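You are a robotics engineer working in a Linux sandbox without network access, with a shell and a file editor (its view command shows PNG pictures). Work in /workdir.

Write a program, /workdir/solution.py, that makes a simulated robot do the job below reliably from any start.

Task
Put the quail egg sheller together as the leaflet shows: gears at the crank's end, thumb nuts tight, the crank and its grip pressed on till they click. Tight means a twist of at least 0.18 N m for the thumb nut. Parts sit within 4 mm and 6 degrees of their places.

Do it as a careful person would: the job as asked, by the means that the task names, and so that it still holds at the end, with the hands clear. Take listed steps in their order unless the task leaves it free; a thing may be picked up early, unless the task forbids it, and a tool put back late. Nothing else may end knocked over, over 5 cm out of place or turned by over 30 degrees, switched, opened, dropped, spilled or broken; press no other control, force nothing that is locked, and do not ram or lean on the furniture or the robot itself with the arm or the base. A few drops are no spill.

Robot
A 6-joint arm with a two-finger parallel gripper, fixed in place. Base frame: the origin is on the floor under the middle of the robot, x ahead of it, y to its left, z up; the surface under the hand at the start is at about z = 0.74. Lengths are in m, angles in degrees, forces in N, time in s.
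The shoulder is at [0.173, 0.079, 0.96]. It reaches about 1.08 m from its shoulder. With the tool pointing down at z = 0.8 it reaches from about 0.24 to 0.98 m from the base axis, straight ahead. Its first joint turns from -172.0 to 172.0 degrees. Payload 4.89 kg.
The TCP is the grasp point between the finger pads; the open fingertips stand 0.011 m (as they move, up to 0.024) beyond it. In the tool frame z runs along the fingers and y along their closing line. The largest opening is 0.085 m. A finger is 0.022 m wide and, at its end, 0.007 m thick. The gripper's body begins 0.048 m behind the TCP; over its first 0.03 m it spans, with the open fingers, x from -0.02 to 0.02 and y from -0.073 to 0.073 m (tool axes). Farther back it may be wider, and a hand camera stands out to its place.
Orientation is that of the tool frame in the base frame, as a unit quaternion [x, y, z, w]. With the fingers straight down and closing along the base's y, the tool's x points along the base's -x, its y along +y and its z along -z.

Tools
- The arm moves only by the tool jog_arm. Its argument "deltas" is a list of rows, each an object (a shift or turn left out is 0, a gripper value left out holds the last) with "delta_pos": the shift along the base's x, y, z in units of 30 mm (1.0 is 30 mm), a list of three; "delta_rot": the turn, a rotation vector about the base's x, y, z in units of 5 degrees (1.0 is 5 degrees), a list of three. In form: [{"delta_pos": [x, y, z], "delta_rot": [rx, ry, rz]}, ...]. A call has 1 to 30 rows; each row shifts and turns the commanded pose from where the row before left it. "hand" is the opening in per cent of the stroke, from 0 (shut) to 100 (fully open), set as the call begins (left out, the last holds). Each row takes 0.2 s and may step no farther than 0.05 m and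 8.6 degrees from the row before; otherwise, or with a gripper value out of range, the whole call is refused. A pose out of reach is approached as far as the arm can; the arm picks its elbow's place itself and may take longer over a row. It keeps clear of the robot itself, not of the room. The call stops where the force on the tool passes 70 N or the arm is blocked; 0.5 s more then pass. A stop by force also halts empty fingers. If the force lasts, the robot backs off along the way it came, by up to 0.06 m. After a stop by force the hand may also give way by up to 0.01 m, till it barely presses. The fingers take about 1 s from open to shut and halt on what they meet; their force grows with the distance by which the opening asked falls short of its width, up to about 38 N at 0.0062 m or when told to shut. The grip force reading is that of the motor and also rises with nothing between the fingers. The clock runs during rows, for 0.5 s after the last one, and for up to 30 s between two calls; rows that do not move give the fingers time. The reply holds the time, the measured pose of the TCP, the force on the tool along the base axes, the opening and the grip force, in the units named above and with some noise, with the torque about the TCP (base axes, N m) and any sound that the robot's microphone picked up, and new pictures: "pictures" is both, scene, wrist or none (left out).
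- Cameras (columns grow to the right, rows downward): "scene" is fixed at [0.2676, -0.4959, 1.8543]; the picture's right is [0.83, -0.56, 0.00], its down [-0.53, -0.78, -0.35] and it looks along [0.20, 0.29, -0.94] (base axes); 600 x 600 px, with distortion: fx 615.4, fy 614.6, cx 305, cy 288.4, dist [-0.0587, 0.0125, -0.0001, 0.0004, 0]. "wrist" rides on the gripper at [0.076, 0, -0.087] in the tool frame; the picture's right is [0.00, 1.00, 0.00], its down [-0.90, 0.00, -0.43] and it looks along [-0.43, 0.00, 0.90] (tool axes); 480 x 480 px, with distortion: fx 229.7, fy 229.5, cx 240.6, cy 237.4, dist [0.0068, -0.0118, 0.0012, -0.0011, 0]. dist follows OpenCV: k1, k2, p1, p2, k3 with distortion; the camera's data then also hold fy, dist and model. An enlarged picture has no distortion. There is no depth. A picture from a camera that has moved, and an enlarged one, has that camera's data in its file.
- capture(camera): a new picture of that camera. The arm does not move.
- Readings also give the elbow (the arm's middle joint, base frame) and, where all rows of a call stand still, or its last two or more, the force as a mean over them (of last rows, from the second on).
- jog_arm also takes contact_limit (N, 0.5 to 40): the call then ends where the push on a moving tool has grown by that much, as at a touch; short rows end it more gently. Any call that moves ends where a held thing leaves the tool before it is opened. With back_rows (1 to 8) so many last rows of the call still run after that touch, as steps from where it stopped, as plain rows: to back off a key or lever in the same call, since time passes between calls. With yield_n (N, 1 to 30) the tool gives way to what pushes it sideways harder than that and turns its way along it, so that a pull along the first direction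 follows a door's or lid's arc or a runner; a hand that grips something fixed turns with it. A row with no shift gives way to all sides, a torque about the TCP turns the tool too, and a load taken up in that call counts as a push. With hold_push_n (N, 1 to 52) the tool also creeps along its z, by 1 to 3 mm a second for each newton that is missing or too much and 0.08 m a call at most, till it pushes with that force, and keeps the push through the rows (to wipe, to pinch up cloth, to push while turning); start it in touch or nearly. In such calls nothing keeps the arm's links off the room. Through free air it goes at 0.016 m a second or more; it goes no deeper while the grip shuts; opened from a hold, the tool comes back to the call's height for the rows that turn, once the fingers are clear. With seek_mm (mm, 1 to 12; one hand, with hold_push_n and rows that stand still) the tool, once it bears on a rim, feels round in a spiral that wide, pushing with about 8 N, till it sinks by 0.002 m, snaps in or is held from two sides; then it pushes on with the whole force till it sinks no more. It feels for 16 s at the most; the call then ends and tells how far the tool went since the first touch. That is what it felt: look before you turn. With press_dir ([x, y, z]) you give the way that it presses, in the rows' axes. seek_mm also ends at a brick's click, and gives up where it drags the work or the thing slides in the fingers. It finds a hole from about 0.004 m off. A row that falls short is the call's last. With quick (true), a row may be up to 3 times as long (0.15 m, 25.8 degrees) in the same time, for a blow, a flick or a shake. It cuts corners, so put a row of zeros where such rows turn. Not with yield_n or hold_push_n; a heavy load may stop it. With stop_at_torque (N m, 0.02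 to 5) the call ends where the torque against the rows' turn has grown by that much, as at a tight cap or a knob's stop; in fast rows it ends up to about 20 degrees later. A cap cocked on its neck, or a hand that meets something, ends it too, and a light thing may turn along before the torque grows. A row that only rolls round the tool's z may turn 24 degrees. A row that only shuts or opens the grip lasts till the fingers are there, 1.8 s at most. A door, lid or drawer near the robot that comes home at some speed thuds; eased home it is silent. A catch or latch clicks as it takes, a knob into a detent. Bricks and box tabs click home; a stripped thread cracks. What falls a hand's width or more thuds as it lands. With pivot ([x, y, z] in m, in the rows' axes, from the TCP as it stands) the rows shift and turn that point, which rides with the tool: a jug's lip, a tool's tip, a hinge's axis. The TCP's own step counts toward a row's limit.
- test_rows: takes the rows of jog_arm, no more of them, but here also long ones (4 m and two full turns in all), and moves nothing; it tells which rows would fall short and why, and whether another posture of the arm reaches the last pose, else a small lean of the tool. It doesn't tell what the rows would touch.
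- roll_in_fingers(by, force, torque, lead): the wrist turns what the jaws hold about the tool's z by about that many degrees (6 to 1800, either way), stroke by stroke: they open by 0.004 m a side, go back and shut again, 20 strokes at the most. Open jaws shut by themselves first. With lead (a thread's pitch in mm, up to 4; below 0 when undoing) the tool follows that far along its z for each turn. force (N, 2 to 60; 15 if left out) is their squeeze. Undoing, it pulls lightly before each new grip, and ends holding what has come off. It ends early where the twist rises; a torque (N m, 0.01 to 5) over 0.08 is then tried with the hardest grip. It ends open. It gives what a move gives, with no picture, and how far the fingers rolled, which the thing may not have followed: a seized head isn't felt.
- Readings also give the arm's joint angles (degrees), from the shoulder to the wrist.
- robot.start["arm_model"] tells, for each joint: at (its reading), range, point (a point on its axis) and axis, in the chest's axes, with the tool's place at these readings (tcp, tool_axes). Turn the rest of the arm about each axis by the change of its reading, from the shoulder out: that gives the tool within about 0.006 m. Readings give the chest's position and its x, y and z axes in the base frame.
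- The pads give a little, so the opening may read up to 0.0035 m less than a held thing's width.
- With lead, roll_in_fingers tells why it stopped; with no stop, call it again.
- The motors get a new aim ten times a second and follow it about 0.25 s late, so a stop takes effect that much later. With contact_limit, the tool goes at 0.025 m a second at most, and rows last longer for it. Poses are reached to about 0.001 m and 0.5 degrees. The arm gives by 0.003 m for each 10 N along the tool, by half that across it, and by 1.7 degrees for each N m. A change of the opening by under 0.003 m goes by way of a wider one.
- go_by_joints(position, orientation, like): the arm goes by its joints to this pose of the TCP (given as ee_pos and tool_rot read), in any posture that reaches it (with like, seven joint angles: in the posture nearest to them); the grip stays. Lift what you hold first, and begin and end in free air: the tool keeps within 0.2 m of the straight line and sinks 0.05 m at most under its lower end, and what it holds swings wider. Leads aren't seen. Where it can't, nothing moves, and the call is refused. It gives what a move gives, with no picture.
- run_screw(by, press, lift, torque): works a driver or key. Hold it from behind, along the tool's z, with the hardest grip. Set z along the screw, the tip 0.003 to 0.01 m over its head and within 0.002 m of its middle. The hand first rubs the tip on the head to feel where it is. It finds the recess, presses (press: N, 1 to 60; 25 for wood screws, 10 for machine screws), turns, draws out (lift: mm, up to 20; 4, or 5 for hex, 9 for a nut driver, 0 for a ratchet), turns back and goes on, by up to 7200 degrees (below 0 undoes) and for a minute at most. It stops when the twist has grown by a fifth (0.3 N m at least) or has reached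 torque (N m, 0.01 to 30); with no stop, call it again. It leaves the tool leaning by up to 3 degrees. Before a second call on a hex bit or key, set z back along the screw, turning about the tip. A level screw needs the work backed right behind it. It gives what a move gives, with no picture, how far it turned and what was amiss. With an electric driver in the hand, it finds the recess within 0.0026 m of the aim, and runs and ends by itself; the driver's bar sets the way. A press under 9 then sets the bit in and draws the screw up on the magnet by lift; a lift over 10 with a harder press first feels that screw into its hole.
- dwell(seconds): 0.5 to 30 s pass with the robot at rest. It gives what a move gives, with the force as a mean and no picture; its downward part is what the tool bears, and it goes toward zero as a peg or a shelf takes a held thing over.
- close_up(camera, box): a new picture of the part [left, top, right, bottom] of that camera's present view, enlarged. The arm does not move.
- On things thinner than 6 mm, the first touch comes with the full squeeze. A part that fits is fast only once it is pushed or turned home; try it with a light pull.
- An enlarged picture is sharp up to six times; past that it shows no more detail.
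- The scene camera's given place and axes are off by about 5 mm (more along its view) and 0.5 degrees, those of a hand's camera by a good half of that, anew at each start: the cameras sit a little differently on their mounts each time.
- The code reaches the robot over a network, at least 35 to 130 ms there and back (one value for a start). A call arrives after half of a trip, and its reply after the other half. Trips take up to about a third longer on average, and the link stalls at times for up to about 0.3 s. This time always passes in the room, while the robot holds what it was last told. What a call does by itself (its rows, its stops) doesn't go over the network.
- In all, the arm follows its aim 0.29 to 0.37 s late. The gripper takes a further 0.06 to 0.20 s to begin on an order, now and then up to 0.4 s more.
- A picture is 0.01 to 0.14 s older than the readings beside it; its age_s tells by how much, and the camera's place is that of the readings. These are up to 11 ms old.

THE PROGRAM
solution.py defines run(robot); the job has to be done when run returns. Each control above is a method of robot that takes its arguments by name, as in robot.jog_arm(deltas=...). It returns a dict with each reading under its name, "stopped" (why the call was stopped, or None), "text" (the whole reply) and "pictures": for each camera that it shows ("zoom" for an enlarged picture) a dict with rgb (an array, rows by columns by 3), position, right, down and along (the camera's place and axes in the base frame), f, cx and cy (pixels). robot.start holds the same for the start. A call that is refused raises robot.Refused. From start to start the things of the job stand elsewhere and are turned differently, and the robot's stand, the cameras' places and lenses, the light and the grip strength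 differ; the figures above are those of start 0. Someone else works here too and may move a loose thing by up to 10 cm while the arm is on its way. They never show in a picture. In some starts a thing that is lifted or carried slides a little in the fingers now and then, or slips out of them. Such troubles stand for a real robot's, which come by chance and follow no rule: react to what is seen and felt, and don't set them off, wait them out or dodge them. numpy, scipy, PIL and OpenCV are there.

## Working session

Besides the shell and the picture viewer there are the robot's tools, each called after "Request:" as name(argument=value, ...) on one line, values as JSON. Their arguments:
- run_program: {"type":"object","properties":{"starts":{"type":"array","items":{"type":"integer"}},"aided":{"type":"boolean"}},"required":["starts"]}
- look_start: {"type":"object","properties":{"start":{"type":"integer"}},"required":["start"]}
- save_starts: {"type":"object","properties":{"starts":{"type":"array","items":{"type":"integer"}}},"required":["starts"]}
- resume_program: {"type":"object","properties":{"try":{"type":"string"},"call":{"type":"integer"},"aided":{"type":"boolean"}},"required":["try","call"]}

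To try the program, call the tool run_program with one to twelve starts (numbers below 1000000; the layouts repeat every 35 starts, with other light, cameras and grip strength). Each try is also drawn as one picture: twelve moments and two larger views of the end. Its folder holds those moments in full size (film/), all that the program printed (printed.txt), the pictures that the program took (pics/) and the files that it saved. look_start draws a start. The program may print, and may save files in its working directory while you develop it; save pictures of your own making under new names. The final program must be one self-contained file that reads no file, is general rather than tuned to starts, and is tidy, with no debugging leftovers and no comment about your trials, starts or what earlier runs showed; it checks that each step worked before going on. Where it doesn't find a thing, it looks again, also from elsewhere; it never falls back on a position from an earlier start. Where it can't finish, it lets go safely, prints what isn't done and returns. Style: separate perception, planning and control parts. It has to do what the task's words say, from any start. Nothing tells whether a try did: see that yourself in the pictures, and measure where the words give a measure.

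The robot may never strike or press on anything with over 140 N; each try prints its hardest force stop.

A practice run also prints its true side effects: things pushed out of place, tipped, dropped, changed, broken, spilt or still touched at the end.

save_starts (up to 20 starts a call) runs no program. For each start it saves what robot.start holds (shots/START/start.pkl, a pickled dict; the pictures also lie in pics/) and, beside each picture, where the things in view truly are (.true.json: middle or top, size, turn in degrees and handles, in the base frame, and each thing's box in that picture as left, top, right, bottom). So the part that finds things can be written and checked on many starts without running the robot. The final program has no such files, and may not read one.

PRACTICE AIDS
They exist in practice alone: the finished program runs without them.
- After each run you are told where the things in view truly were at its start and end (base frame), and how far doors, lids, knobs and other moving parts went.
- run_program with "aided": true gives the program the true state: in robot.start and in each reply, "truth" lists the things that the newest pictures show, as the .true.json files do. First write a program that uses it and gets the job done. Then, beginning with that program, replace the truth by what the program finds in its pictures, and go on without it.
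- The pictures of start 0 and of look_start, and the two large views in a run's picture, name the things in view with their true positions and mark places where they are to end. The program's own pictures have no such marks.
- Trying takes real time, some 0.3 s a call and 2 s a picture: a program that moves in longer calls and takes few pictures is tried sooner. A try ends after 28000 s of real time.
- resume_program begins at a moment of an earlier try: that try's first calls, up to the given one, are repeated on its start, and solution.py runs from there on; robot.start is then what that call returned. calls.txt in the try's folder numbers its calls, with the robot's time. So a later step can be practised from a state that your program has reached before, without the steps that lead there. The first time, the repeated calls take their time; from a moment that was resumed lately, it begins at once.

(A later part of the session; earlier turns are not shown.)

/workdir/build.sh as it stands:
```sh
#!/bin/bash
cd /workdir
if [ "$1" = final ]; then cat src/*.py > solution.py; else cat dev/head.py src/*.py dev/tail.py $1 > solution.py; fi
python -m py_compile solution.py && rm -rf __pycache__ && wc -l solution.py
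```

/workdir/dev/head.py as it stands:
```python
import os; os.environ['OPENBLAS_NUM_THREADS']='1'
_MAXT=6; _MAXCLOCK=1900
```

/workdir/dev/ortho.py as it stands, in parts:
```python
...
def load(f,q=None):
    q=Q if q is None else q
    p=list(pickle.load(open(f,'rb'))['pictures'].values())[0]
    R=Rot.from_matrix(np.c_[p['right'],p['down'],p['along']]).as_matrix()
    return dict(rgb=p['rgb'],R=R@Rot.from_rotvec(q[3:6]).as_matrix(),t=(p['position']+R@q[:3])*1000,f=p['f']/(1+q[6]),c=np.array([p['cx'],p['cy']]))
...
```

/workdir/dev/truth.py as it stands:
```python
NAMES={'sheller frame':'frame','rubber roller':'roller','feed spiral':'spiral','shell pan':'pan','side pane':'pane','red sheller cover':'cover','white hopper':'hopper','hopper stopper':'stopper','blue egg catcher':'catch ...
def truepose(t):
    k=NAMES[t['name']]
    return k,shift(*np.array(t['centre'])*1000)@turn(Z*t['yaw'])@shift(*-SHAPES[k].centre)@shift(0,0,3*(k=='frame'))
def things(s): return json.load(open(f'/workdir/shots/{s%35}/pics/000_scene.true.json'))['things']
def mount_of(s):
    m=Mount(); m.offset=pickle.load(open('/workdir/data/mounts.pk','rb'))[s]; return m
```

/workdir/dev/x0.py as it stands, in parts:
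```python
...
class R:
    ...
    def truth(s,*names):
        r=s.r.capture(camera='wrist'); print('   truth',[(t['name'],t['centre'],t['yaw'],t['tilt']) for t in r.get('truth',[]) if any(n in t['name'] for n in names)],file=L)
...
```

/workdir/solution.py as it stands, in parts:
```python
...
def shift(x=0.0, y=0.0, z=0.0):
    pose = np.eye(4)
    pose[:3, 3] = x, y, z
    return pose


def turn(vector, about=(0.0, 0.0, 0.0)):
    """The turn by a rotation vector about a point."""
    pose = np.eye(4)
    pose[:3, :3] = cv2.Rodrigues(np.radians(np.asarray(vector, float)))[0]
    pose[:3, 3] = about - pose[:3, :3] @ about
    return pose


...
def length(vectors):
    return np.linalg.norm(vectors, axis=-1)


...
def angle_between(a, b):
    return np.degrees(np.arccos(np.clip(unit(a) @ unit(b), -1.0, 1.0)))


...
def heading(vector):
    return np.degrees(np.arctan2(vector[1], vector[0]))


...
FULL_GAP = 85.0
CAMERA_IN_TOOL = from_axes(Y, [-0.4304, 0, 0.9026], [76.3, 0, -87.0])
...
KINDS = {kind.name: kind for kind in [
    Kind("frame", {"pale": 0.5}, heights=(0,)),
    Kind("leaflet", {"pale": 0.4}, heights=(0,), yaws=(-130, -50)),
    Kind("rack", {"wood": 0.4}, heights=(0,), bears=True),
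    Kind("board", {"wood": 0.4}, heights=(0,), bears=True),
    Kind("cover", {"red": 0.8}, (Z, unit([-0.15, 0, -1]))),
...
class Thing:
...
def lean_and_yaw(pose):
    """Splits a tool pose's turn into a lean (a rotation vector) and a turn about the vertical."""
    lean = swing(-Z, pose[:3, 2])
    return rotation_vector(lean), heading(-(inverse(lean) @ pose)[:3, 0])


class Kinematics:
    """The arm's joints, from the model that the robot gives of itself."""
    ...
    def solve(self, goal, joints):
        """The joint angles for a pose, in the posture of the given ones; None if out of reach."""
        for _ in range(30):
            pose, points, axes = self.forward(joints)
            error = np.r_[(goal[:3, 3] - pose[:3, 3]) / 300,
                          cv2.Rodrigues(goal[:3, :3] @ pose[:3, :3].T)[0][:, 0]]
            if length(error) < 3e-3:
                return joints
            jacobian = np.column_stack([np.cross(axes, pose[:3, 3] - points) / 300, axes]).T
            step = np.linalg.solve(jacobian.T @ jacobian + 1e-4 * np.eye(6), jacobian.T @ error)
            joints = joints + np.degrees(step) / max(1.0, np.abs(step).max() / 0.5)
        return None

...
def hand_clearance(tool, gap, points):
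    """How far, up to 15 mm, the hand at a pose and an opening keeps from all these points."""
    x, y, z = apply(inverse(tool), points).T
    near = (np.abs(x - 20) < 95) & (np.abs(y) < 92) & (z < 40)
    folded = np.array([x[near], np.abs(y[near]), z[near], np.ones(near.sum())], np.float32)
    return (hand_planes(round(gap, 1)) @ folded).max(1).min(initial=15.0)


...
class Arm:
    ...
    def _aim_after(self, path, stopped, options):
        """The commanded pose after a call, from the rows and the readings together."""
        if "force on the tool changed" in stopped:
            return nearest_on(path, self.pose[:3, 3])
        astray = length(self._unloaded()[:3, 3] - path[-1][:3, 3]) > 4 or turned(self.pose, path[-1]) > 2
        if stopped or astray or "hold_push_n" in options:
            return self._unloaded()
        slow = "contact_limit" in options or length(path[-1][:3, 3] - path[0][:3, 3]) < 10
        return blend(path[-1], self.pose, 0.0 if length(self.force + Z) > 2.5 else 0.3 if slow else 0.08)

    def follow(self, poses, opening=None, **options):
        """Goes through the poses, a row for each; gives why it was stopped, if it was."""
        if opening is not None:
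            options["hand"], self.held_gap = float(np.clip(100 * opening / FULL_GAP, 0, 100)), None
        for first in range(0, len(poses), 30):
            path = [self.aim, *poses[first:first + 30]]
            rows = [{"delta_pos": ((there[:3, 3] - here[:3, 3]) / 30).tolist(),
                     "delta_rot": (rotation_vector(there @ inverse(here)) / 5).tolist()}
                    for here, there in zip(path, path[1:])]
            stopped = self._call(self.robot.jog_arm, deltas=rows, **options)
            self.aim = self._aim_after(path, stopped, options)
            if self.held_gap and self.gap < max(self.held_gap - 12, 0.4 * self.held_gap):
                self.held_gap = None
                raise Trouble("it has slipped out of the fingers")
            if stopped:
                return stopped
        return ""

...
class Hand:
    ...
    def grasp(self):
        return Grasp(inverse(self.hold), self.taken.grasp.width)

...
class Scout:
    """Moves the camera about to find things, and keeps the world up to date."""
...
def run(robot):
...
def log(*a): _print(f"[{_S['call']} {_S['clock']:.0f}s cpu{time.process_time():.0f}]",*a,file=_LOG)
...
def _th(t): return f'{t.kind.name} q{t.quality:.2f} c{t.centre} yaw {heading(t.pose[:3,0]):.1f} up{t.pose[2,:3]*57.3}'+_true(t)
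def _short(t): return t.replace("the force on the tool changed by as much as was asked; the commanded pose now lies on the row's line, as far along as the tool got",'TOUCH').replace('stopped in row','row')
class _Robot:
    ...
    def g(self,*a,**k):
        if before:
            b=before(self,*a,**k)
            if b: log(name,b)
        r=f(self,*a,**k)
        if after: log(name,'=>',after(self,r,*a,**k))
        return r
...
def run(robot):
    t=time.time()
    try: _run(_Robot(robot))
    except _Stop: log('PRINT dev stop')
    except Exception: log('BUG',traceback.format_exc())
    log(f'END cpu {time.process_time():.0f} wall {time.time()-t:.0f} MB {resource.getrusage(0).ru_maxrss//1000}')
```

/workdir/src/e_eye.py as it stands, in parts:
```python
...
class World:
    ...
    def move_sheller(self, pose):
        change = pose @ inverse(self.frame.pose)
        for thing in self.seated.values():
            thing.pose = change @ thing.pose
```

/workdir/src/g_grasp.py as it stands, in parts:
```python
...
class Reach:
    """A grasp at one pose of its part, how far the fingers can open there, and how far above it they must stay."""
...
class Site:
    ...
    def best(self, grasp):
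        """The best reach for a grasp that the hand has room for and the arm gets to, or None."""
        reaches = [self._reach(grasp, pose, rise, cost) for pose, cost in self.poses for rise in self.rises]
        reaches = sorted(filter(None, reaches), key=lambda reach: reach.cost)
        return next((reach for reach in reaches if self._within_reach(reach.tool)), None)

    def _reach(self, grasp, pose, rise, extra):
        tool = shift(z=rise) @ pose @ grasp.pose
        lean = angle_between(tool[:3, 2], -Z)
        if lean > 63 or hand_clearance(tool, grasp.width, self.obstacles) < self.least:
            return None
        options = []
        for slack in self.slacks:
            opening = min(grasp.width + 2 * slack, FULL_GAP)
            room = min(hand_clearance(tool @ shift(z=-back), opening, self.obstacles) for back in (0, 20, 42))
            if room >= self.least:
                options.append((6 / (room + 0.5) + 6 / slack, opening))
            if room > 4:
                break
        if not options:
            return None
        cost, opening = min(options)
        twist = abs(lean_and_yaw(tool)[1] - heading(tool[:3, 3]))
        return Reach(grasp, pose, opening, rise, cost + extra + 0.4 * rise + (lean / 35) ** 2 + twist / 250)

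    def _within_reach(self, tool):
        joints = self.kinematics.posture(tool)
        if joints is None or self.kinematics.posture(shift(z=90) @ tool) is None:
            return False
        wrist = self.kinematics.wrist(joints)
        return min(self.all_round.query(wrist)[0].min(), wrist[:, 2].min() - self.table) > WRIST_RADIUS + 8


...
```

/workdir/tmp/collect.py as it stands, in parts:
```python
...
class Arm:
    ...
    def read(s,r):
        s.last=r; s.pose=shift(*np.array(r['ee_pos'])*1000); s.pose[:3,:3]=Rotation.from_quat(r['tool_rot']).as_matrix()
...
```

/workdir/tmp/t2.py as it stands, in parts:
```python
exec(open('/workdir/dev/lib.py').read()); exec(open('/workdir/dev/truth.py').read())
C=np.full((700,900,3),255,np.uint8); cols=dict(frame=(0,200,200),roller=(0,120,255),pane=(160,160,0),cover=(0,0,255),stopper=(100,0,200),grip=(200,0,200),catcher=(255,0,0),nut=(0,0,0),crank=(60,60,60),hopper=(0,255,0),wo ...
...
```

```bash
cd /workdir; python - <<'E'
def sub(path,a,b,n=1):
    s=open(path).read(); assert s.count(a)>=1,(path,a); open(path,'w').write(s.replace(a,b) if n==0 else s.replace(a,b,n))
sub('/workdir/src/g_grasp.py','''        reaches = [self._reach(grasp, pose, rise, cost) for pose, cost in self.poses for rise in self.rises]
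        reaches = sorted(filter(None, reaches), key=lambda reach: reach.cost)
        return next((reach for reach in reaches if self._within_reach(reach.tool)), None)

    def _reach(self, grasp, pose, rise, extra):
        tool = shift(z=rise) @ pose @ grasp.pose
        lean = angle_between(tool[:3, 2], -Z)
        if lean > 63 or hand_clearance(tool, grasp.width, self.obstacles) < self.least:
            return None
        options = []
        for slack in self.slacks:
            opening = min(grasp.width + 2 * slack, FULL_GAP)
            room = min(hand_clearance(tool @ shift(z=-back), opening, self.obstacles) for back in (0, 20, 42))
            if room >= self.least:
                options.append((6 / (room + 0.5) + 6 / slack, opening))
            if room > 4:
                break
        if not options:
            return None
        cost, opening = min(options)
        twist = abs(lean_and_yaw(tool)[1] - heading(tool[:3, 3]))
        return Reach(grasp, pose, opening, rise, cost + extra + 0.4 * rise + (lean / 35) ** 2 + twist / 250)
''','''        options, best = [], None
        for pose, cost in self.poses:
            tool = pose @ grasp.pose
            lean = angle_between(tool[:3, 2], -Z)
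            if lean < 63:
                cost += (lean / 35) ** 2 + abs(lean_and_yaw(tool)[1] - heading(tool[:3, 3])) / 250
                options += [(cost + 0.4 * rise, pose, rise) for rise in self.rises]
        for cost, pose, rise in sorted(options, key=lambda option: option[0]):
            if best and best.cost < cost + 1.5:
                break
            cramp, opening = self._opening(shift(z=rise) @ pose @ grasp.pose, grasp.width)
            if cost + cramp < (best.cost if best else np.inf) and self._within_reach(pose @ grasp.pose):
                best = Reach(grasp, pose, opening, rise, cost + cramp)
        return best

    def _opening(self, tool, width):
        """How cramped the hand is at a pose, and how far it had best open there."""
        options = [(np.inf, width)]
        for slack in self.slacks if hand_clearance(tool, width, self.obstacles) >= self.least else ():
            opening = min(width + 2 * slack, FULL_GAP)
            room = min(hand_clearance(tool @ shift(z=-back), opening, self.obstacles) for back in (0, 20, 42))
            if room >= self.least:
                options.append((6 / (room + 0.5) + 6 / slack, opening))
            if room > 4:
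                break
        return min(options)
''')
E
cat > dev/mock.py <<'E'
# crude kinematic stand-in, to run the control flow without the simulator
import sys,os,pickle,json,random
os.makedirs('/tmp/mock',exist_ok=True); os.chdir('/tmp/mock')
exec(open('/workdir/solution.py').read()); exec(open('/workdir/dev/truth.py').read())
_MAXT=99; _MAXCLOCK=1e9
S=int(sys.argv[1]); P=float(sys.argv[2]); random.seed(S)
refine=lambda views,shape,pose,*a,**k: pose.copy()
support=quality=lambda *a,**k: 0.1 if random.random()<P/4 else 0.7
def examine(views,t,*a):
    if t.kind.name!='sheller' and not t.quality: t=Thing(t.kind,next(x for x in mk() if x.kind is t.kind).pose)
    return Thing(t.kind,t.pose,0.1 if random.random()<P else 0.7)
def mk():
    W=[Thing(KINDS[truepose(t)[0]],truepose(t)[1],.7) for t in things(S)]
    return W+[Thing(KINDS['rack'],W[5].pose@shift(-4,-87,-10),.7),Thing(KINDS['board'],W[11].pose@shift(-98,0,-10),.7),Thing(KINDS['leaflet'],shift(W[11].pose[0,3]+175,-150,740)@turn(Z*-90),.7)]
def spot(chart,views,kind,known,*a): return [t for t in mk() if t.kind is kind and not any(o.kind is kind and length(o.centre-t.centre)<5 for o in known)]
def confirm(views,kind,g,*a): return [Thing(kind,g[0],.7)]
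Scout.chart=lambda *a:None
class R:
    class Refused(Exception): pass
    def __init__(s):
        s.start=pickle.load(open(f'/workdir/shots/{S}/start.pkl','rb')); s.K=Kinematics(s.start); s.j=s.K.zero.copy(); s.T=s.K.tool.copy(); s.T[:3,3]=np.array(s.start['ee_pos'])*1000; s.gap=85; s.t=0; s.F=[0,0,0]
    def rep(s,stopped=None,**k):
        j=np.zeros(7); j[s.K.moving]=s.j.round(1)
        return dict(stopped=stopped,text='',clock=s.t,ee_pos=s.T[:3,3]/1000,tool_rot=Rotation.from_matrix(s.T[:3,:3]).as_quat(),finger_gap=s.gap/1000,contact_force=s.F,torque=[0,0,.25],**{'joint angles':j},**k)
    def jog_arm(s,deltas,hand=None,**k):
        assert 1<=len(deltas)<=30; h=_S['hand']; s.t+=.5; s.F=[0,0,0]
        if hand is not None:
            f=sys._getframe()
            while f and f.f_code.co_name not in('take','twist'): f=f.f_back
            s.gap=hand*.85 if hand>0 else f.f_locals['reach'].grasp.width if 'reach' in f.f_locals else 27
        for d in deltas:
            p,r=np.array(d['delta_pos'])*30,np.array(d['delta_rot'])*5; assert length(p)<50 and length(r)<8.6,(p,r)
            s.T=shift(*p)@turn(r,s.T[:3,3])@s.T; s.t+=.2; j=s.K.solve(s.T,s.j)
            if j is None or (j<s.K.limits[:,0]).any() or (j>s.K.limits[:,1]).any(): log('BUG out of reach',j,s.T[:3,3])
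            else: s.j=j
            if k.get('contact_limit',9)<4.5 and random.random()<P/3: return s.rep('the force on the tool changed')
            if h.world.held and random.random()<P/60: s.gap=0; return s.rep('the held thing left the tool')
        if len(deltas)==4 and not k and hand is None and length(np.array(deltas[0]['delta_pos']))<.05: s.F=[random.gauss(0,1),random.gauss(0,1),3]
        return s.rep(**({'heard':'snap'} if k.get('hold_push_n',0)>10 else {}))
    def roll_in_fingers(s,**k): s.gap=41; return s.rep('twist rose' if random.random()<.6 else None)
    def close_up(s,camera,box):
        C=s.T@CAMERA_IN_TOOL; z=480/(box[2]-box[0]); assert min(box)>=0 and max(box)<=480
        return dict(pictures={'zoom':dict(rgb=np.zeros((480,480,3),np.uint8),right=C[:3,0],along=C[:3,2],position=C[:3,3]/1000,f=229*z,cx=(240-box[0])*z,cy=(240-box[1])*z)})
run(R())
E
./build.sh; python -m pyflakes solution.py 2>&1 | head; for a in "13 0" "2 0.15" "20 0.3"; do python dev/mock.py $a; grep -v '  \. \|take =>' /tmp/mock/log.txt | grep -A12 'BUG' | head -30;  grep 'PRINT\|END' /tmp/mock/log.txt | cut -c1-150; done
```

```text
2166 solution.py
python3.13: No module named pyflakes
[530 687s cpu36] PRINT crank: it does not sit in its place
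[552 716s cpu36] PRINT crank: it does not sit in its place
[574 745s cpu37] PRINT crank: it does not sit in its place
[596 774s cpu38] PRINT crank: it does not sit in its place
[618 802s cpu39] PRINT crank: it does not sit in its place
[640 832s cpu39] PRINT crank: it does not sit in its place
[662 860s cpu40] PRINT crank: it does not sit in its place
[684 889s cpu41] PRINT crank: it does not sit in its place
[706 918s cpu42] PRINT crank: it does not sit in its place
[728 947s cpu42] PRINT crank: it does not sit in its place
[728 947s cpu42] PRINT Stopped: the crank could not be fitted. Not done: crank.
[728 947s cpu42] END cpu 42 wall 41 MB 153
[73 82s cpu3] PRINT pan: the pan has been moved
[116 146s cpu5] PRINT first roller: the roller has been moved
[385 517s cpu21] PRINT first nut: the sheller is not where it was
[658 845s cpu42] PRINT The sheller is put together.
[658 845s cpu42] END cpu 42 wall 45 MB 168
[90 114s cpu5] PRINT pan: it has slipped out of the fingers
[120 155s cpu7] PRINT pan: the sheller is not where it was
[244 305s cpu13] PRINT pan: there is no way to take hold of it
[273 331s cpu16] PRINT pan: there is no way to take hold of it
[314 367s cpu19] PRINT pan: there is no way to take hold of it
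[420 481s cpu23] PRINT first roller: the roller has been moved
[493 556s cpu26] PRINT first roller: it has slipped out of the fingers
[522 592s cpu28] PRINT first roller: it has slipped out of the fingers
[588 670s cpu31] PRINT first roller: it has slipped out of the fingers
[635 735s cpu33] PRINT first roller: it does not sit in its place
[643 742s cpu33] PRINT first roller: the arm did not arrive ()
[663 765s cpu34] PRINT first roller: the arm did not arrive ()
[671 773s cpu35] PRINT first roller: the arm did not arrive ()
[679 785s cpu35] PRINT first roller: the arm did not arrive ()
[687 793s cpu35] PRINT first roller: the arm did not arrive ()
[687 793s cpu35] PRINT Stopped: the first roller could not be fitted. Not done: first roller, second roller, spiral, first pane, second pane, cover, f
[687 793s cpu35] END cpu 35 wall 37 MB 153
```

```bash
cd /workdir; grep -B12 -m1 'did not arrive' /tmp/mock/log.txt | cut -c1-220; grep -B5 -m1 'no way to' /tmp/mock/log.txt | cut -c1-220
```

```text
[635 735s cpu33] sits => False first roller q0.70 off [0. 0. 0.] r[ 0.  0. -0.]
[635 735s cpu33] PRINT first roller: it does not sit in its place
[636 736s cpu33]   . jog_ 2 [-1.8 -0.1  1.7] {'hand': 100.0} -> [ 728.7 -381.2  961.9] F [0 0 0] T [0, 0, 0.25] gap 85.0 j44.0 
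[637 736s cpu33] take => view 242
[638 738s cpu33]   . jog_ 7 [-108.2   61.    23. ] {'hand': 100.0} -> [ 620.4 -320.2  984.9] F [0 0 0] T [0, 0, 0.25] gap 85.0 j39.0 
[639 738s cpu33] take => view 243
[640 740s cpu33]   . jog_ 7 [112.1  67.6  19.6] {'hand': 100.0} -> [ 732.5 -252.6 1004.4] F [0 0 0] T [0, 0, 0.25] gap 85.0 j63.5 
[641 740s cpu33] take => view 244
[641 740s cpu33] study => True roller q0.70 c[ 691.3 -251.2  788. ] yaw -87.0 up[ 0.   0.  57.3]
[641 740s cpu33] to_seat => width 22 gcost 1.6 [ 690.5 -235.3  807.1] lean[0. 0.] yaw -87 open 40 rise 0 cost 1.4 -> [ 690.5 -235.3  807.1] lean[0. 0.] yaw -87 open 34 rise 0 cost 1.7
[642 741s cpu33]   . jog_ 5 [ -42.1   17.3 -155.4] {'hand': 47.06} -> [ 690.5 -235.3  849.1] F [0 0 0] T [0, 0, 0.25] gap 40.0 j55.1 
[643 742s cpu33]   . jog_ 2 [ 0.  0. -0.] {'hand': 47.06} -> [ 690.5 -235.3  849.1] F [0 0 0] T [0, 0, 0.25] gap 40.0 j55.1 
[643 742s cpu33] PRINT first roller: the arm did not arrive ()
[243 305s cpu12]   . jog_ 7 [-109.8   60.2   22.1] {'hand': 100.0} -> [672.4 129.6 955.7] F [0 0 0] T [0, 0, 0.25] gap 85.0 j-27.4 
[244 305s cpu12] take => view 79
[244 305s cpu12] study => True pan q0.70 c[686.4  97.2 747. ] yaw 99.0 up[-0.   0.  57.3]
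[244 305s cpu12] to_seat => None
[244 305s cpu13] to_free_place => None
[244 305s cpu13] PRINT pan: there is no way to take hold of it
```

```bash
cd /workdir; sed -i 's/change = pose @ inverse(self.frame.pose)/change = pose @ np.linalg.inv(self.frame.pose)/' src/e_eye.py
python - <<'E'
s=open('/workdir/dev/mock.py').read()
s=s.replace("        return s.rep(**({'heard'","        if k.get('hold_push_n',0)>10:\n            f=sys._getframe()\n            while f.f_code.co_name!='click': f=f.f_back\n            s.T=f.f_locals['tool'].copy()\n        return s.rep(**({'heard'")
open('/workdir/dev/mock.py','w').write(s)
E
./build.sh; for a in "13 0" "20 0.3"; do python dev/mock.py $a; grep -v '  \. \|take =>' /tmp/mock/log.txt | grep -A12 'BUG' | head -30;  grep 'PRINT\|END' /tmp/mock/log.txt | cut -c1-150 | tail -12; done; rm -rf runs/00[3-9]_* runs/010_*
```

```text
2166 solution.py
[477 639s cpu29] PRINT The sheller is put together.
[477 639s cpu29] END cpu 29 wall 28 MB 153
[590 672s cpu21] PRINT first roller: it has slipped out of the fingers
[664 771s cpu24] PRINT second roller: it has slipped out of the fingers
[753 856s cpu29] PRINT second roller: it has slipped out of the fingers
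[858 985s cpu33] PRINT spiral: it has slipped out of the fingers
[1018 1155s cpu39] PRINT first pane: it has slipped out of the fingers
[1048 1188s cpu41] PRINT first pane: it has slipped out of the fingers
[1325 1519s cpu52] PRINT second nut: it does not sit in its place
[1349 1547s cpu52] PRINT second nut: it does not sit in its place
[1483 1704s cpu57] PRINT crank: it has slipped out of the fingers
[1502 1728s cpu58] PRINT crank: it has slipped out of the fingers
[1702 1932s cpu72] PRINT The sheller is put together.
[1702 1932s cpu72] END cpu 72 wall 71 MB 174
```

Request:
run_program(starts=[0,1,2,12,13,16,17,20,21,25,27,34], aided=true)

```text
start 0: the program ran to its end; ended at 1586 s after 550 calls; force stops 0; side effects: none; picture: runs/014_start0/film.png
truly, at the start (base frame, m): sheller frame middle [0.553, -0.17, 0.797], turned -137.0 degrees; rubber roller middle [0.42, 0.149, 0.771], turned -90.0 degrees; rubber roller middle [0.47, 0.15, 0.771], turned -90.0 degrees; feed spiral middle [0.524, 0.15, 0.771], turned -90.0 degrees; shell pan middle [0.775, 0.145, 0.749], turned 99.0 degrees; side pane middle [0.64, 0.149, 0.79], turned -90.0 degrees; side pane middle [0.672, 0.149, 0.79], turned -90.0 degrees; red sheller cover middle [0.635, -0.475, 0.762], turned -90.0 degrees; white hopper middle [0.506, -0.381, 0.771], turned 110.0 degrees; hopper stopper middle [0.534, -0.486, 0.763], turned 77.0 degrees; blue egg catcher middle [0.542, -0.649, 0.759], turned 16.0 degrees; worm shaft middle [0.55, -0.573, 0.81], turned -90.0 degrees; thumb nut middle [0.39, -0.404, 0.75], turned -25.0 degrees; thumb nut middle [0.438, -0.44, 0.758], turned -90.0 degrees; crank middle [0.468, -0.491, 0.762], turned -90.0 degrees; red crank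 grip middle [0.39, -0.466, 0.753], turned 94.0 degrees
truly, at the end (base frame, m): sheller frame middle [0.55, -0.167, 0.797], turned -136.0 degrees; rubber roller middle [0.54, -0.193, 0.788], turned -136.0 degrees; rubber roller middle [0.523, -0.176, 0.788], turned -136.0 degrees; feed spiral middle [0.55, -0.203, 0.814], turned -136.0 degrees; shell pan middle [0.533, -0.183, 0.763], turned 45.0 degrees; side pane middle [0.564, -0.212, 0.794], turned -136.0 degrees; side pane middle [0.504, -0.151, 0.794], turned -136.0 degrees; red sheller cover middle [0.528, -0.189, 0.847], turned -136.0 degrees; white hopper middle [0.506, -0.381, 0.771], turned 110.0 degrees; hopper stopper middle [0.534, -0.486, 0.763], turned 77.0 degrees; blue egg catcher middle [0.629, -0.089, 0.773], turned 108.0 degrees; worm shaft middle [0.55, -0.573, 0.81], turned -90.0 degrees; thumb nut middle [0.497, -0.274, 0.848], turned -97.0 degrees; thumb nut middle [0.571, -0.09, 0.848], turned 108.0 degrees; crank middle [0.468, -0.491, 0.762], turned -90.0 degrees; red crank grip middle [0.39, -0.466, 0.753], turned 94.0 degrees

start 1: the program ran to its end; ended at 1132 s after 472 calls; force stops 0; side effects: none; picture: runs/014_start1/film.png
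truly, at the start (base frame, m): sheller frame middle [0.628, -0.133, 0.797], turned -93.0 degrees; rubber roller middle [0.441, -0.101, 0.751], turned -76.0 degrees; rubber roller middle [0.527, 0.181, 0.771], turned -90.0 degrees; feed spiral middle [0.581, 0.181, 0.771], turned -90.0 degrees; shell pan middle [0.644, 0.18, 0.759], turned -90.0 degrees; side pane middle [0.697, 0.179, 0.79], turned -90.0 degrees; side pane middle [0.729, 0.179, 0.79], turned -90.0 degrees; red sheller cover middle [0.685, -0.425, 0.762], turned -90.0 degrees; white hopper middle [0.583, -0.463, 0.771], turned 20.0 degrees; hopper stopper middle [0.489, -0.61, 0.753], turned -164.0 degrees; blue egg catcher middle [0.453, -0.444, 0.769], turned -13.0 degrees; worm shaft middle [0.6, -0.523, 0.81], turned -90.0 degrees; thumb nut middle [0.5, -0.354, 0.758], turned 121.0 degrees; thumb nut middle [0.417, -0.387, 0.748], turned 21.0 degrees; crank middle [0.518, -0.442, 0.762], turned -90.0 degrees; red crank grip middle [0.413, -0.53, 0.753], turned -90.0 degrees
truly, at the end (base frame, m): sheller frame middle [0.631, -0.14, 0.797], turned -93.0 degrees; rubber roller middle [0.641, -0.164, 0.788], turned -93.0 degrees; rubber roller middle [0.617, -0.166, 0.788], turned -93.0 degrees; feed spiral middle [0.655, -0.168, 0.814], turned -94.0 degrees; shell pan middle [0.63, -0.16, 0.763], turned 87.0 degrees; side pane middle [0.586, -0.159, 0.794], turned 87.0 degrees; red sheller cover middle [0.629, -0.171, 0.847], turned -94.0 degrees; white hopper middle [0.583, -0.463, 0.771], turned 21.0 degrees; hopper stopper middle [0.489, -0.61, 0.753], turned -164.0 degrees; blue egg catcher middle [0.637, -0.029, 0.773], turned 119.0 degrees; worm shaft middle [0.6, -0.523, 0.81],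 turned -90.0 degrees; thumb nut middle [0.664, -0.255, 0.848], turned 94.0 degrees; thumb nut middle [0.645, -0.373, 0.763], turned -90.0 degrees; crank middle [0.518, -0.442, 0.762], turned -90.0 degrees; red crank grip middle [0.413, -0.53, 0.753], turned -90.0 degrees; crank board middle [0.6, -0.425, 0.756], turned -90.0 degrees

start 2: the program ran to its end; ended at 1901 s after 638 calls; force stops 0; side effects: sh nut1 is still touched; picture: runs/014_start2/film.png
truly, at the start (base frame, m): sheller frame middle [0.528, -0.069, 0.797], turned -90.0 degrees; rubber roller middle [0.37, 0.242, 0.771], turned -93.0 degrees; rubber roller middle [0.42, 0.24, 0.771], turned -93.0 degrees; feed spiral middle [0.713, 0.262, 0.753], turned 96.0 degrees; shell pan middle [0.537, 0.233, 0.759], turned -93.0 degrees; side pane middle [0.59, 0.23, 0.79], turned -93.0 degrees; side pane middle [0.622, 0.229, 0.79], turned -93.0 degrees; red sheller cover middle [0.585, -0.375, 0.762], turned -90.0 degrees; white hopper middle [0.332, -0.466, 0.766], turned 100.0 degrees; hopper stopper middle [0.376, -0.561, 0.753], turned -57.0 degrees; blue egg catcher middle [0.334, -0.135, 0.759], turned -55.0 degrees; worm shaft middle [0.5, -0.473, 0.81], turned -90.0 degrees; thumb nut middle [0.402, -0.185, 0.748], turned -75.0 degrees; thumb nut middle [0.334, -0.341, 0.753], turned 84.0 degrees; crank middle [0.418, -0.391, 0.762], turned -90.0 degrees; red crank grip middle [0.324, -0.393, 0.753], turned -116.0 degrees
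truly, at the end (base frame, m): sheller frame middle [0.524, -0.066, 0.797], turned -89.0 degrees; rubber roller middle [0.536, -0.091, 0.788], turned -89.0 degrees; rubber roller middle [0.512, -0.09, 0.788], turned -89.0 degrees; feed spiral middle [0.55, -0.089, 0.814], turned -89.0 degrees; side pane middle [0.567, -0.088, 0.794], turned 91.0 degrees; side pane middle [0.481, -0.089, 0.794], turned 91.0 degrees; red sheller cover middle [0.525, -0.098, 0.847], turned -89.0 degrees; white hopper middle [0.332, -0.466, 0.766], turned 100.0 degrees; hopper stopper middle [0.376, -0.561, 0.753], turned -57.0 degrees; blue egg catcher middle [0.522, 0.045, 0.773], turned 62.0 degrees; worm shaft middle [0.5, -0.473, 0.81], turned -90.0 degrees; thumb nut middle [0.566, -0.178, 0.848], turned -112.0 degrees; thumb nut middle [0.483, 0.002, 0.848], turned 17.0 degrees; crank middle [0.418, -0.391, 0.762], turned -90.0 degrees; red crank grip middle [0.324, -0.393, 0.753], turned -116.0 degrees; roller board middle [0.492, 0.235, 0.758], turned -93.0 degrees

start 12: the program ran to its end; ended at 1570 s after 563 calls; force stops 0; side effects: none; picture: runs/014_start12/film.png
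truly, at the start (base frame, m): sheller frame middle [0.719, -0.071, 0.797], turned -98.0 degrees; rubber roller middle [0.514, 0.224, 0.771], turned -85.0 degrees; rubber roller middle [0.564, 0.228, 0.771], turned -85.0 degrees; feed spiral middle [0.618, 0.233, 0.771], turned -85.0 degrees; shell pan middle [0.681, 0.238, 0.759], turned -85.0 degrees; side pane middle [0.733, 0.243, 0.79], turned -85.0 degrees; side pane middle [0.765, 0.246, 0.79], turned -85.0 degrees; red sheller cover middle [0.735, -0.375, 0.762], turned -90.0 degrees; white hopper middle [0.533, -0.198, 0.761], turned -133.0 degrees; hopper stopper middle [0.627, -0.551, 0.753], turned 142.0 degrees; blue egg catcher middle [0.509, -0.497, 0.769], turned 175.0 degrees; worm shaft middle [0.65, -0.473, 0.81], turned -90.0 degrees; thumb nut middle [0.483, -0.27, 0.748], turned -14.0 degrees; thumb nut middle [0.554, -0.349, 0.758], turned -70.0 degrees; crank middle [0.595, -0.46, 0.762], turned -84.0 degrees; red crank grip middle [0.461, -0.42, 0.753], turned 152.0 degrees
truly, at the end (base frame, m): sheller frame middle [0.714, -0.068, 0.797], turned -97.0 degrees; rubber roller middle [0.723, -0.095, 0.788], turned -97.0 degrees; rubber roller middle [0.699, -0.092, 0.788], turned -97.0 degrees; feed spiral middle [0.737, -0.095, 0.814], turned -97.0 degrees; side pane middle [0.754, -0.094, 0.794], turned -97.0 degrees; side pane middle [0.668, -0.085, 0.794], turned -97.0 degrees; red sheller cover middle [0.711, -0.1, 0.847], turned -97.0 degrees; white hopper middle [0.533, -0.198, 0.761], turned -133.0 degrees; hopper stopper middle [0.627, -0.551, 0.753], turned 142.0 degrees; blue egg catcher middle [0.727, 0.041, 0.773], turned -61.0 degrees; worm shaft middle [0.65, -0.473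, 0.81], turned -90.0 degrees; thumb nut middle [0.682, 0.004, 0.848], turned -71.0 degrees; thumb nut middle [0.741, -0.185, 0.848], turned -87.0 degrees; crank middle [0.595, -0.46, 0.762], turned -84.0 degrees; red crank grip middle [0.461, -0.42, 0.753], turned 152.0 degrees; roller board middle [0.636, 0.234, 0.758], turned -85.0 degrees

start 13: the program ran to its end; ended at 1901 s after 1059 calls; force stops 0; side effects: sh nut1 is still touched; picture: runs/014_start13/film.png
truly, at the start (base frame, m): sheller frame middle [0.669, -0.268, 0.797], turned -91.0 degrees; rubber roller middle [0.468, 0.018, 0.771], turned -83.0 degrees; rubber roller middle [0.517, 0.024, 0.771], turned -83.0 degrees; feed spiral middle [0.571, 0.031, 0.771], turned -83.0 degrees; shell pan middle [0.634, 0.037, 0.759], turned -83.0 degrees; side pane middle [0.686, 0.044, 0.79], turned -83.0 degrees; side pane middle [0.718, 0.047, 0.79], turned -83.0 degrees; red sheller cover middle [0.685, -0.575, 0.762], turned -90.0 degrees; white hopper middle [0.502, -0.353, 0.761], turned -42.0 degrees; hopper stopper middle [0.67, -0.739, 0.753], turned -162.0 degrees; blue egg catcher middle [0.544, -0.493, 0.769], turned -175.0 degrees; worm shaft middle [0.6, -0.673, 0.81], turned -90.0 degrees; thumb nut middle [0.459, -0.45, 0.758], turned -36.0 degrees; thumb nut middle [0.488, -0.54, 0.758], turned -90.0 degrees; crank middle [0.518, -0.592, 0.762], turned -90.0 degrees; red crank grip middle [0.428, -0.561, 0.753], turned 59.0 degrees
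truly, at the end (base frame, m): sheller frame middle [0.67, -0.268, 0.797], turned -91.0 degrees; rubber roller middle [0.681, -0.294, 0.788], turned -91.0 degrees; rubber roller middle [0.658, -0.294, 0.788], turned -91.0 degrees; feed spiral middle [0.695, -0.294, 0.814], turned -91.0 degrees; shell pan middle [0.668, -0.29, 0.763], turned -91.0 degrees; side pane middle [0.626, -0.29, 0.794], turned -91.0 degrees; red sheller cover middle [0.669, -0.299, 0.847], turned -91.0 degrees; white hopper middle [0.502, -0.353, 0.761], turned -42.0 degrees; hopper stopper middle [0.67, -0.739, 0.753], turned -162.0 degrees; blue egg catcher middle [0.671, -0.157, 0.773], turned 139.0 degrees; worm shaft middle [0.6, -0.673, 0.81], turned -90.0 degrees; thumb nut middle [0.708, -0.381, 0.848], turned -58.0 degrees; thumb nut middle [0.709, -0.382, 0.865], turned -94.0 degrees; crank middle [0.518, -0.592, 0.762], turned -90.0 degrees; red crank grip middle [0.428, -0.561, 0.753], turned 59.0 degrees; sheller leaflet middle [0.904, -0.309, 0.873], turned -99.0 degrees

start 16: the program ran to its end; ended at 949 s after 403 calls; force stops 0; side effects: none; picture: runs/014_start16/film.png
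truly, at the start (base frame, m): sheller frame middle [0.687, -0.177, 0.797], turned -90.0 degrees; rubber roller middle [0.513, 0.138, 0.771], turned -84.0 degrees; rubber roller middle [0.562, 0.143, 0.771], turned -84.0 degrees; feed spiral middle [0.616, 0.148, 0.771], turned -84.0 degrees; shell pan middle [0.679, 0.154, 0.759], turned -84.0 degrees; side pane middle [0.732, 0.159, 0.79], turned -84.0 degrees; side pane middle [0.763, 0.163, 0.79], turned -84.0 degrees; red sheller cover middle [0.735, -0.475, 0.762], turned -90.0 degrees; white hopper middle [0.495, -0.186, 0.761], turned -155.0 degrees; hopper stopper middle [0.484, -0.303, 0.753], turned 45.0 degrees; blue egg catcher middle [0.627, -0.482, 0.769], turned -78.0 degrees; worm shaft middle [0.65, -0.573, 0.81], turned -90.0 degrees; thumb nut middle [0.569, -0.41, 0.758], turned -50.0 degrees; thumb nut middle [0.506, -0.426, 0.758], turned -19.0 degrees; crank middle [0.478, -0.494, 0.758], turned 171.0 degrees; red crank grip middle [0.459, -0.598, 0.753], turned 79.0 degrees
truly, at the end (base frame, m): sheller frame middle [0.69, -0.183, 0.797], turned -90.0 degrees; rubber roller middle [0.702, -0.208, 0.788], turned -90.0 degrees; rubber roller middle [0.678, -0.208, 0.788], turned -90.0 degrees; feed spiral middle [0.716, -0.207, 0.814], turned -90.0 degrees; shell pan middle [0.691, -0.206, 0.763], turned 90.0 degrees; side pane middle [0.647, -0.205, 0.794], turned 90.0 degrees; red sheller cover middle [0.69, -0.215, 0.847], turned -90.0 degrees; white hopper middle [0.495, -0.186, 0.761], turned -155.0 degrees; hopper stopper middle [0.484, -0.303, 0.753], turned 45.0 degrees; blue egg catcher middle [0.689, -0.073, 0.773], turned -133.0 degrees; worm shaft middle [0.65, -0.573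, 0.81], turned -90.0 degrees; thumb nut middle [0.569, -0.41, 0.758], turned -50.0 degrees; thumb nut middle [0.73, -0.296, 0.848], turned -40.0 degrees; crank middle [0.478, -0.494, 0.758], turned 171.0 degrees; red crank grip middle [0.459, -0.598, 0.753], turned 79.0 degrees; crank board middle [0.65, -0.475, 0.756], turned -90.0 degrees

start 17: the program ran to its end; ended at 1778 s after 612 calls; force stops 0; side effects: sh nut0 is still touched; picture: runs/014_start17/film.png
truly, at the start (base frame, m): sheller frame middle [0.618, -0.167, 0.797], turned -85.0 degrees; rubber roller middle [0.462, 0.162, 0.771], turned -90.0 degrees; rubber roller middle [0.512, 0.162, 0.771], turned -90.0 degrees; feed spiral middle [0.566, 0.162, 0.771], turned -90.0 degrees; shell pan middle [0.629, 0.162, 0.759], turned -90.0 degrees; side pane middle [0.682, 0.162, 0.79], turned -90.0 degrees; side pane middle [0.714, 0.162, 0.79], turned -90.0 degrees; red sheller cover middle [0.685, -0.475, 0.762], turned -90.0 degrees; white hopper middle [0.582, -0.408, 0.771], turned 9.0 degrees; hopper stopper middle [0.436, -0.553, 0.759], turned 6.0 degrees; blue egg catcher middle [0.434, -0.257, 0.759], turned -9.0 degrees; worm shaft middle [0.6, -0.573, 0.81], turned -90.0 degrees; thumb nut middle [0.423, -0.37, 0.748], turned 68.0 degrees; thumb nut middle [0.522, -0.456, 0.758], turned -100.0 degrees; crank middle [0.518, -0.579, 0.762], turned -79.0 degrees; red crank grip middle [0.425, -0.478, 0.749], turned 85.0 degrees
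truly, at the end (base frame, m): sheller frame middle [0.618, -0.167, 0.797], turned -85.0 degrees; rubber roller middle [0.632, -0.19, 0.788], turned -85.0 degrees; rubber roller middle [0.608, -0.193, 0.788], turned -85.0 degrees; feed spiral middle [0.646, -0.189, 0.814], turned -85.0 degrees; shell pan middle [0.621, -0.189, 0.763], turned 95.0 degrees; side pane middle [0.576, -0.193, 0.794], turned 95.0 degrees; red sheller cover middle [0.621, -0.198, 0.847], turned -85.0 degrees; white hopper middle [0.582, -0.408, 0.771], turned 9.0 degrees; hopper stopper middle [0.436, -0.553, 0.759], turned 6.0 degrees; blue egg catcher middle [0.608, -0.059, 0.773], turned -60.0 degrees; worm shaft middle [0.6, -0.573, 0.81], turned -90.0 degrees; thumb nut middle [0.668, -0.276, 0.848], turned -60.0 degrees; crank middle [0.518, -0.579, 0.762], turned -79.0 degrees; red crank grip middle [0.425, -0.478, 0.749], turned 85.0 degrees; crank board middle [0.6, -0.475, 0.756], turned -90.0 degrees; sheller leaflet middle [0.901, -0.138, 0.873], turned -101.0 degrees

start 20: the program ran to its end; ended at 1904 s after 645 calls; force stops 0; side effects: none; picture: runs/014_start20/film.png
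truly, at the start (base frame, m): sheller frame middle [0.678, -0.226, 0.797], turned -87.0 degrees; rubber roller middle [0.52, 0.073, 0.771], turned -81.0 degrees; rubber roller middle [0.57, 0.081, 0.771], turned -81.0 degrees; feed spiral middle [0.623, 0.089, 0.771], turned -81.0 degrees; shell pan middle [0.685, 0.098, 0.759], turned -81.0 degrees; side pane middle [0.738, 0.107, 0.79], turned -81.0 degrees; side pane middle [0.769, 0.112, 0.79], turned -81.0 degrees; red sheller cover middle [0.735, -0.525, 0.762], turned -90.0 degrees; white hopper middle [0.515, -0.235, 0.761], turned 94.0 degrees; hopper stopper middle [0.672, -0.701, 0.753], turned -47.0 degrees; blue egg catcher middle [0.561, -0.708, 0.759], turned 40.0 degrees; worm shaft middle [0.65, -0.623, 0.81], turned -90.0 degrees; thumb nut middle [0.566, -0.379, 0.748], turned 174.0 degrees; thumb nut middle [0.515, -0.413, 0.758], turned 95.0 degrees; crank middle [0.568, -0.541, 0.762], turned -90.0 degrees; red crank grip middle [0.477, -0.525, 0.749], turned -90.0 degrees
truly, at the end (base frame, m): sheller frame middle [0.677, -0.226, 0.797], turned -87.0 degrees; rubber roller middle [0.69, -0.25, 0.788], turned -87.0 degrees; rubber roller middle [0.667, -0.251, 0.788], turned -87.0 degrees; feed spiral middle [0.704, -0.249, 0.814], turned -88.0 degrees; shell pan middle [0.678, -0.247, 0.763], turned -87.0 degrees; side pane middle [0.635, -0.249, 0.794], turned -87.0 degrees; red sheller cover middle [0.679, -0.258, 0.847], turned -87.0 degrees; white hopper middle [0.515, -0.235, 0.761], turned 94.0 degrees; hopper stopper middle [0.672, -0.701, 0.753], turned -47.0 degrees; blue egg catcher middle [0.672, -0.115, 0.773], turned -3.0 degrees; worm shaft middle [0.65, -0.623, 0.81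], turned -90.0 degrees; thumb nut middle [0.566, -0.379, 0.748], turned 174.0 degrees; thumb nut middle [0.722, -0.336, 0.848], turned 57.0 degrees; crank middle [0.568, -0.541, 0.762], turned -90.0 degrees; red crank grip middle [0.477, -0.525, 0.749], turned -90.0 degrees; crank board middle [0.65, -0.525, 0.756], turned -90.0 degrees

start 21: the program ran to its end; ended at 1557 s after 579 calls; force stops 0; side effects: sh nut0 is still touched; picture: runs/014_start21/film.png
truly, at the start (base frame, m): sheller frame middle [0.739, -0.184, 0.797], turned -92.0 degrees; rubber roller middle [0.561, 0.134, 0.771], turned -91.0 degrees; rubber roller middle [0.611, 0.133, 0.771], turned -91.0 degrees; feed spiral middle [0.665, 0.132, 0.771], turned -91.0 degrees; shell pan middle [0.728, 0.129, 0.759], turned -91.0 degrees; side pane middle [0.781, 0.128, 0.79], turned -91.0 degrees; side pane middle [0.813, 0.128, 0.79], turned -91.0 degrees; red sheller cover middle [0.785, -0.475, 0.762], turned -90.0 degrees; white hopper middle [0.681, -0.626, 0.762], turned 7.0 degrees; hopper stopper middle [0.576, -0.654, 0.753], turned 102.0 degrees; blue egg catcher middle [0.536, -0.543, 0.765], turned 174.0 degrees; worm shaft middle [0.7, -0.573, 0.81], turned -90.0 degrees; thumb nut middle [0.55, -0.27, 0.748], turned 154.0 degrees; thumb nut middle [0.588, -0.44, 0.758], turned -90.0 degrees; crank middle [0.618, -0.492, 0.762], turned -90.0 degrees; red crank grip middle [0.534, -0.468, 0.753], turned 113.0 degrees
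truly, at the end (base frame, m): sheller frame middle [0.739, -0.184, 0.797], turned -92.0 degrees; rubber roller middle [0.75, -0.209, 0.788], turned -92.0 degrees; rubber roller middle [0.726, -0.209, 0.788], turned -92.0 degrees; feed spiral middle [0.765, -0.209, 0.814], turned -92.0 degrees; shell pan middle [0.738, -0.206, 0.763], turned 88.0 degrees; side pane middle [0.695, -0.204, 0.794], turned 88.0 degrees; red sheller cover middle [0.738, -0.215, 0.847], turned -92.0 degrees; white hopper middle [0.681, -0.626, 0.762], turned 7.0 degrees; hopper stopper middle [0.576, -0.654, 0.753], turned 102.0 degrees; blue egg catcher middle [0.743, -0.073, 0.773], turned 136.0 degrees; worm shaft middle [0.7, -0.573, 0.81], turned -90.0 degrees; thumb nut middle [0.776, -0.298, 0.848], turned 110.0 degrees; thumb nut middle [0.588, -0.44, 0.758], turned -90.0 degrees; crank middle [0.618, -0.492, 0.762], turned -90.0 degrees; red crank grip middle [0.534, -0.468, 0.753], turned 113.0 degrees; crank board middle [0.7, -0.475, 0.756], turned -90.0 degrees

start 25: the program ran to its end; ended at 933 s after 406 calls; force stops 0; side effects: none; picture: runs/014_start25/film.png
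truly, at the start (base frame, m): sheller frame middle [0.608, -0.185, 0.797], turned 15.0 degrees; rubber roller middle [0.516, 0.092, 0.771], turned -94.0 degrees; rubber roller middle [0.566, 0.089, 0.771], turned -94.0 degrees; feed spiral middle [0.62, 0.086, 0.771], turned -94.0 degrees; shell pan middle [0.683, 0.08, 0.759], turned -94.0 degrees; side pane middle [0.736, 0.077, 0.79], turned -94.0 degrees; side pane middle [0.768, 0.075, 0.79], turned -94.0 degrees; red sheller cover middle [0.682, -0.469, 0.762], turned 92.0 degrees; white hopper middle [0.516, -0.329, 0.761], turned 92.0 degrees; hopper stopper middle [0.658, -0.703, 0.753], turned 64.0 degrees; blue egg catcher middle [0.543, -0.663, 0.766], turned -148.0 degrees; worm shaft middle [0.65, -0.623, 0.81], turned -90.0 degrees; thumb nut middle [0.576, -0.387, 0.75], turned -42.0 degrees; thumb nut middle [0.565, -0.475, 0.758], turned -179.0 degrees; crank middle [0.568, -0.542, 0.762], turned -90.0 degrees; red crank grip middle [0.489, -0.51, 0.753], turned -57.0 degrees
truly, at the end (base frame, m): sheller frame middle [0.605, -0.185, 0.797], turned 14.0 degrees; rubber roller middle [0.634, -0.19, 0.788], turned 14.0 degrees; rubber roller middle [0.628, -0.167, 0.788], turned 14.0 degrees; feed spiral middle [0.624, -0.154, 0.814], turned 14.0 degrees; red sheller cover middle [0.637, -0.177, 0.847], turned 14.0 degrees; white hopper middle [0.516, -0.329, 0.761], turned 92.0 degrees; hopper stopper middle [0.658, -0.703, 0.753], turned 64.0 degrees; blue egg catcher middle [0.499, -0.213, 0.773], turned -74.0 degrees; worm shaft middle [0.65, -0.623, 0.81], turned -90.0 degrees; thumb nut middle [0.576, -0.387, 0.75], turned -42.0 degrees; thumb nut middle [0.549, -0.241, 0.848], turned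 150.0 degrees; crank middle [0.568, -0.541, 0.762], turned -90.0 degrees; red crank grip middle [0.489, -0.51, 0.753], turned -57.0 degrees; crank board middle [0.65, -0.525, 0.756], turned -90.0 degrees; roller board middle [0.638, 0.083, 0.758], turned -94.0 degrees; sheller leaflet middle [0.954, -0.213, 0.873], turned -91.0 degrees

start 27: the program ran to its end; ended at 1495 s after 571 calls; force stops 0; side effects: none; picture: runs/014_start27/film.png
truly, at the start (base frame, m): sheller frame middle [0.628, -0.16, 0.797], turned 176.0 degrees; rubber roller middle [0.533, 0.071, 0.771], turned -90.0 degrees; rubber roller middle [0.486, 0.155, 0.751], turned 92.0 degrees; feed spiral middle [0.637, 0.071, 0.771], turned -90.0 degrees; shell pan middle [0.7, 0.07, 0.759], turned -90.0 degrees; side pane middle [0.753, 0.07, 0.79], turned -90.0 degrees; side pane middle [0.785, 0.07, 0.79], turned -90.0 degrees; red sheller cover middle [0.735, -0.525, 0.762], turned -90.0 degrees; white hopper middle [0.498, -0.327, 0.761], turned -105.0 degrees; hopper stopper middle [0.66, -0.703, 0.753], turned -156.0 degrees; blue egg catcher middle [0.553, -0.715, 0.759], turned 35.0 degrees; worm shaft middle [0.65, -0.623, 0.81], turned -90.0 degrees; thumb nut middle [0.598, -0.449, 0.758], turned -56.0 degrees; thumb nut middle [0.506, -0.494, 0.758], turned 101.0 degrees; crank middle [0.582, -0.514, 0.762], turned 158.0 degrees; red crank grip middle [0.467, -0.565, 0.753], turned -41.0 degrees
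truly, at the end (base frame, m): sheller frame middle [0.63, -0.158, 0.797], turned 176.0 degrees; rubber roller middle [0.605, -0.168, 0.788], turned 176.0 degrees; rubber roller middle [0.607, -0.144, 0.788], turned 176.0 degrees; feed spiral middle [0.601, -0.182, 0.814], turned 176.0 degrees; shell pan middle [0.609, -0.156, 0.763], turned 176.0 degrees; red sheller cover middle [0.598, -0.157, 0.847], turned 176.0 degrees; white hopper middle [0.498, -0.327, 0.761], turned -105.0 degrees; hopper stopper middle [0.66, -0.703, 0.753], turned -156.0 degrees; blue egg catcher middle [0.741, -0.164, 0.773], turned 90.0 degrees; worm shaft middle [0.65, -0.623, 0.81], turned -90.0 degrees; thumb nut middle [0.598, -0.449, 0.758], turned -56.0 degrees; thumb nut middle [0.701, -0.122, 0.848], turned 85.0 degrees; crank middle [0.582, -0.514, 0.762], turned 158.0 degrees; red crank grip middle [0.467, -0.565, 0.753], turned -41.0 degrees; sheller leaflet middle [0.925, -0.225, 0.873], turned -90.0 degrees; roller board middle [0.655, 0.07, 0.758], turned -90.0 degrees

start 34: the program ran to its end; ended at 870 s after 515 calls; force stops 0; side effects: none; picture: runs/014_start34/film.png
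truly, at the start (base frame, m): sheller frame middle [0.65, -0.213, 0.797], turned 89.0 degrees; rubber roller middle [0.471, 0.081, 0.771], turned -90.0 degrees; rubber roller middle [0.521, 0.081, 0.771], turned -90.0 degrees; feed spiral middle [0.575, 0.08, 0.771], turned -90.0 degrees; shell pan middle [0.797, 0.102, 0.749], turned -88.0 degrees; side pane middle [0.691, 0.079, 0.79], turned -90.0 degrees; side pane middle [0.723, 0.079, 0.79], turned -90.0 degrees; red sheller cover middle [0.685, -0.525, 0.762], turned -90.0 degrees; white hopper middle [0.567, -0.413, 0.771], turned 120.0 degrees; hopper stopper middle [0.528, -0.321, 0.753], turned -64.0 degrees; blue egg catcher middle [0.573, -0.541, 0.769], turned -13.0 degrees; worm shaft middle [0.6, -0.623, 0.81], turned -90.0 degrees; thumb nut middle [0.434, -0.449, 0.748], turned 8.0 degrees; thumb nut middle [0.488, -0.49, 0.758], turned -90.0 degrees; crank middle [0.495, -0.546, 0.762], turned -137.0 degrees; red crank grip middle [0.43, -0.645, 0.753], turned -101.0 degrees
truly, at the end (base frame, m): sheller frame middle [0.65, -0.213, 0.797], turned 89.0 degrees; rubber roller middle [0.662, -0.188, 0.788], turned 89.0 degrees; rubber roller middle [0.638, -0.188, 0.788], turned 89.0 degrees; feed spiral middle [0.624, -0.187, 0.814], turned 89.0 degrees; shell pan middle [0.651, -0.191, 0.763], turned 89.0 degrees; side pane middle [0.693, -0.191, 0.794], turned 89.0 degrees; side pane middle [0.53, -0.186, 0.741], turned 86.0 degrees; red sheller cover middle [0.685, -0.525, 0.762], turned -90.0 degrees; white hopper middle [0.567, -0.413, 0.771], turned 120.0 degrees; hopper stopper middle [0.491, -0.315, 0.753], turned -49.0 degrees; blue egg catcher middle [0.648, -0.324, 0.773],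 turned -56.0 degrees; worm shaft middle [0.6, -0.623, 0.81], turned -90.0 degrees; thumb nut middle [0.434, -0.449, 0.748], turned 8.0 degrees; thumb nut middle [0.488, -0.49, 0.758], turned -90.0 degrees; crank middle [0.495, -0.546, 0.762], turned -137.0 degrees; red crank grip middle [0.43, -0.645, 0.753], turned -101.0 degrees
```

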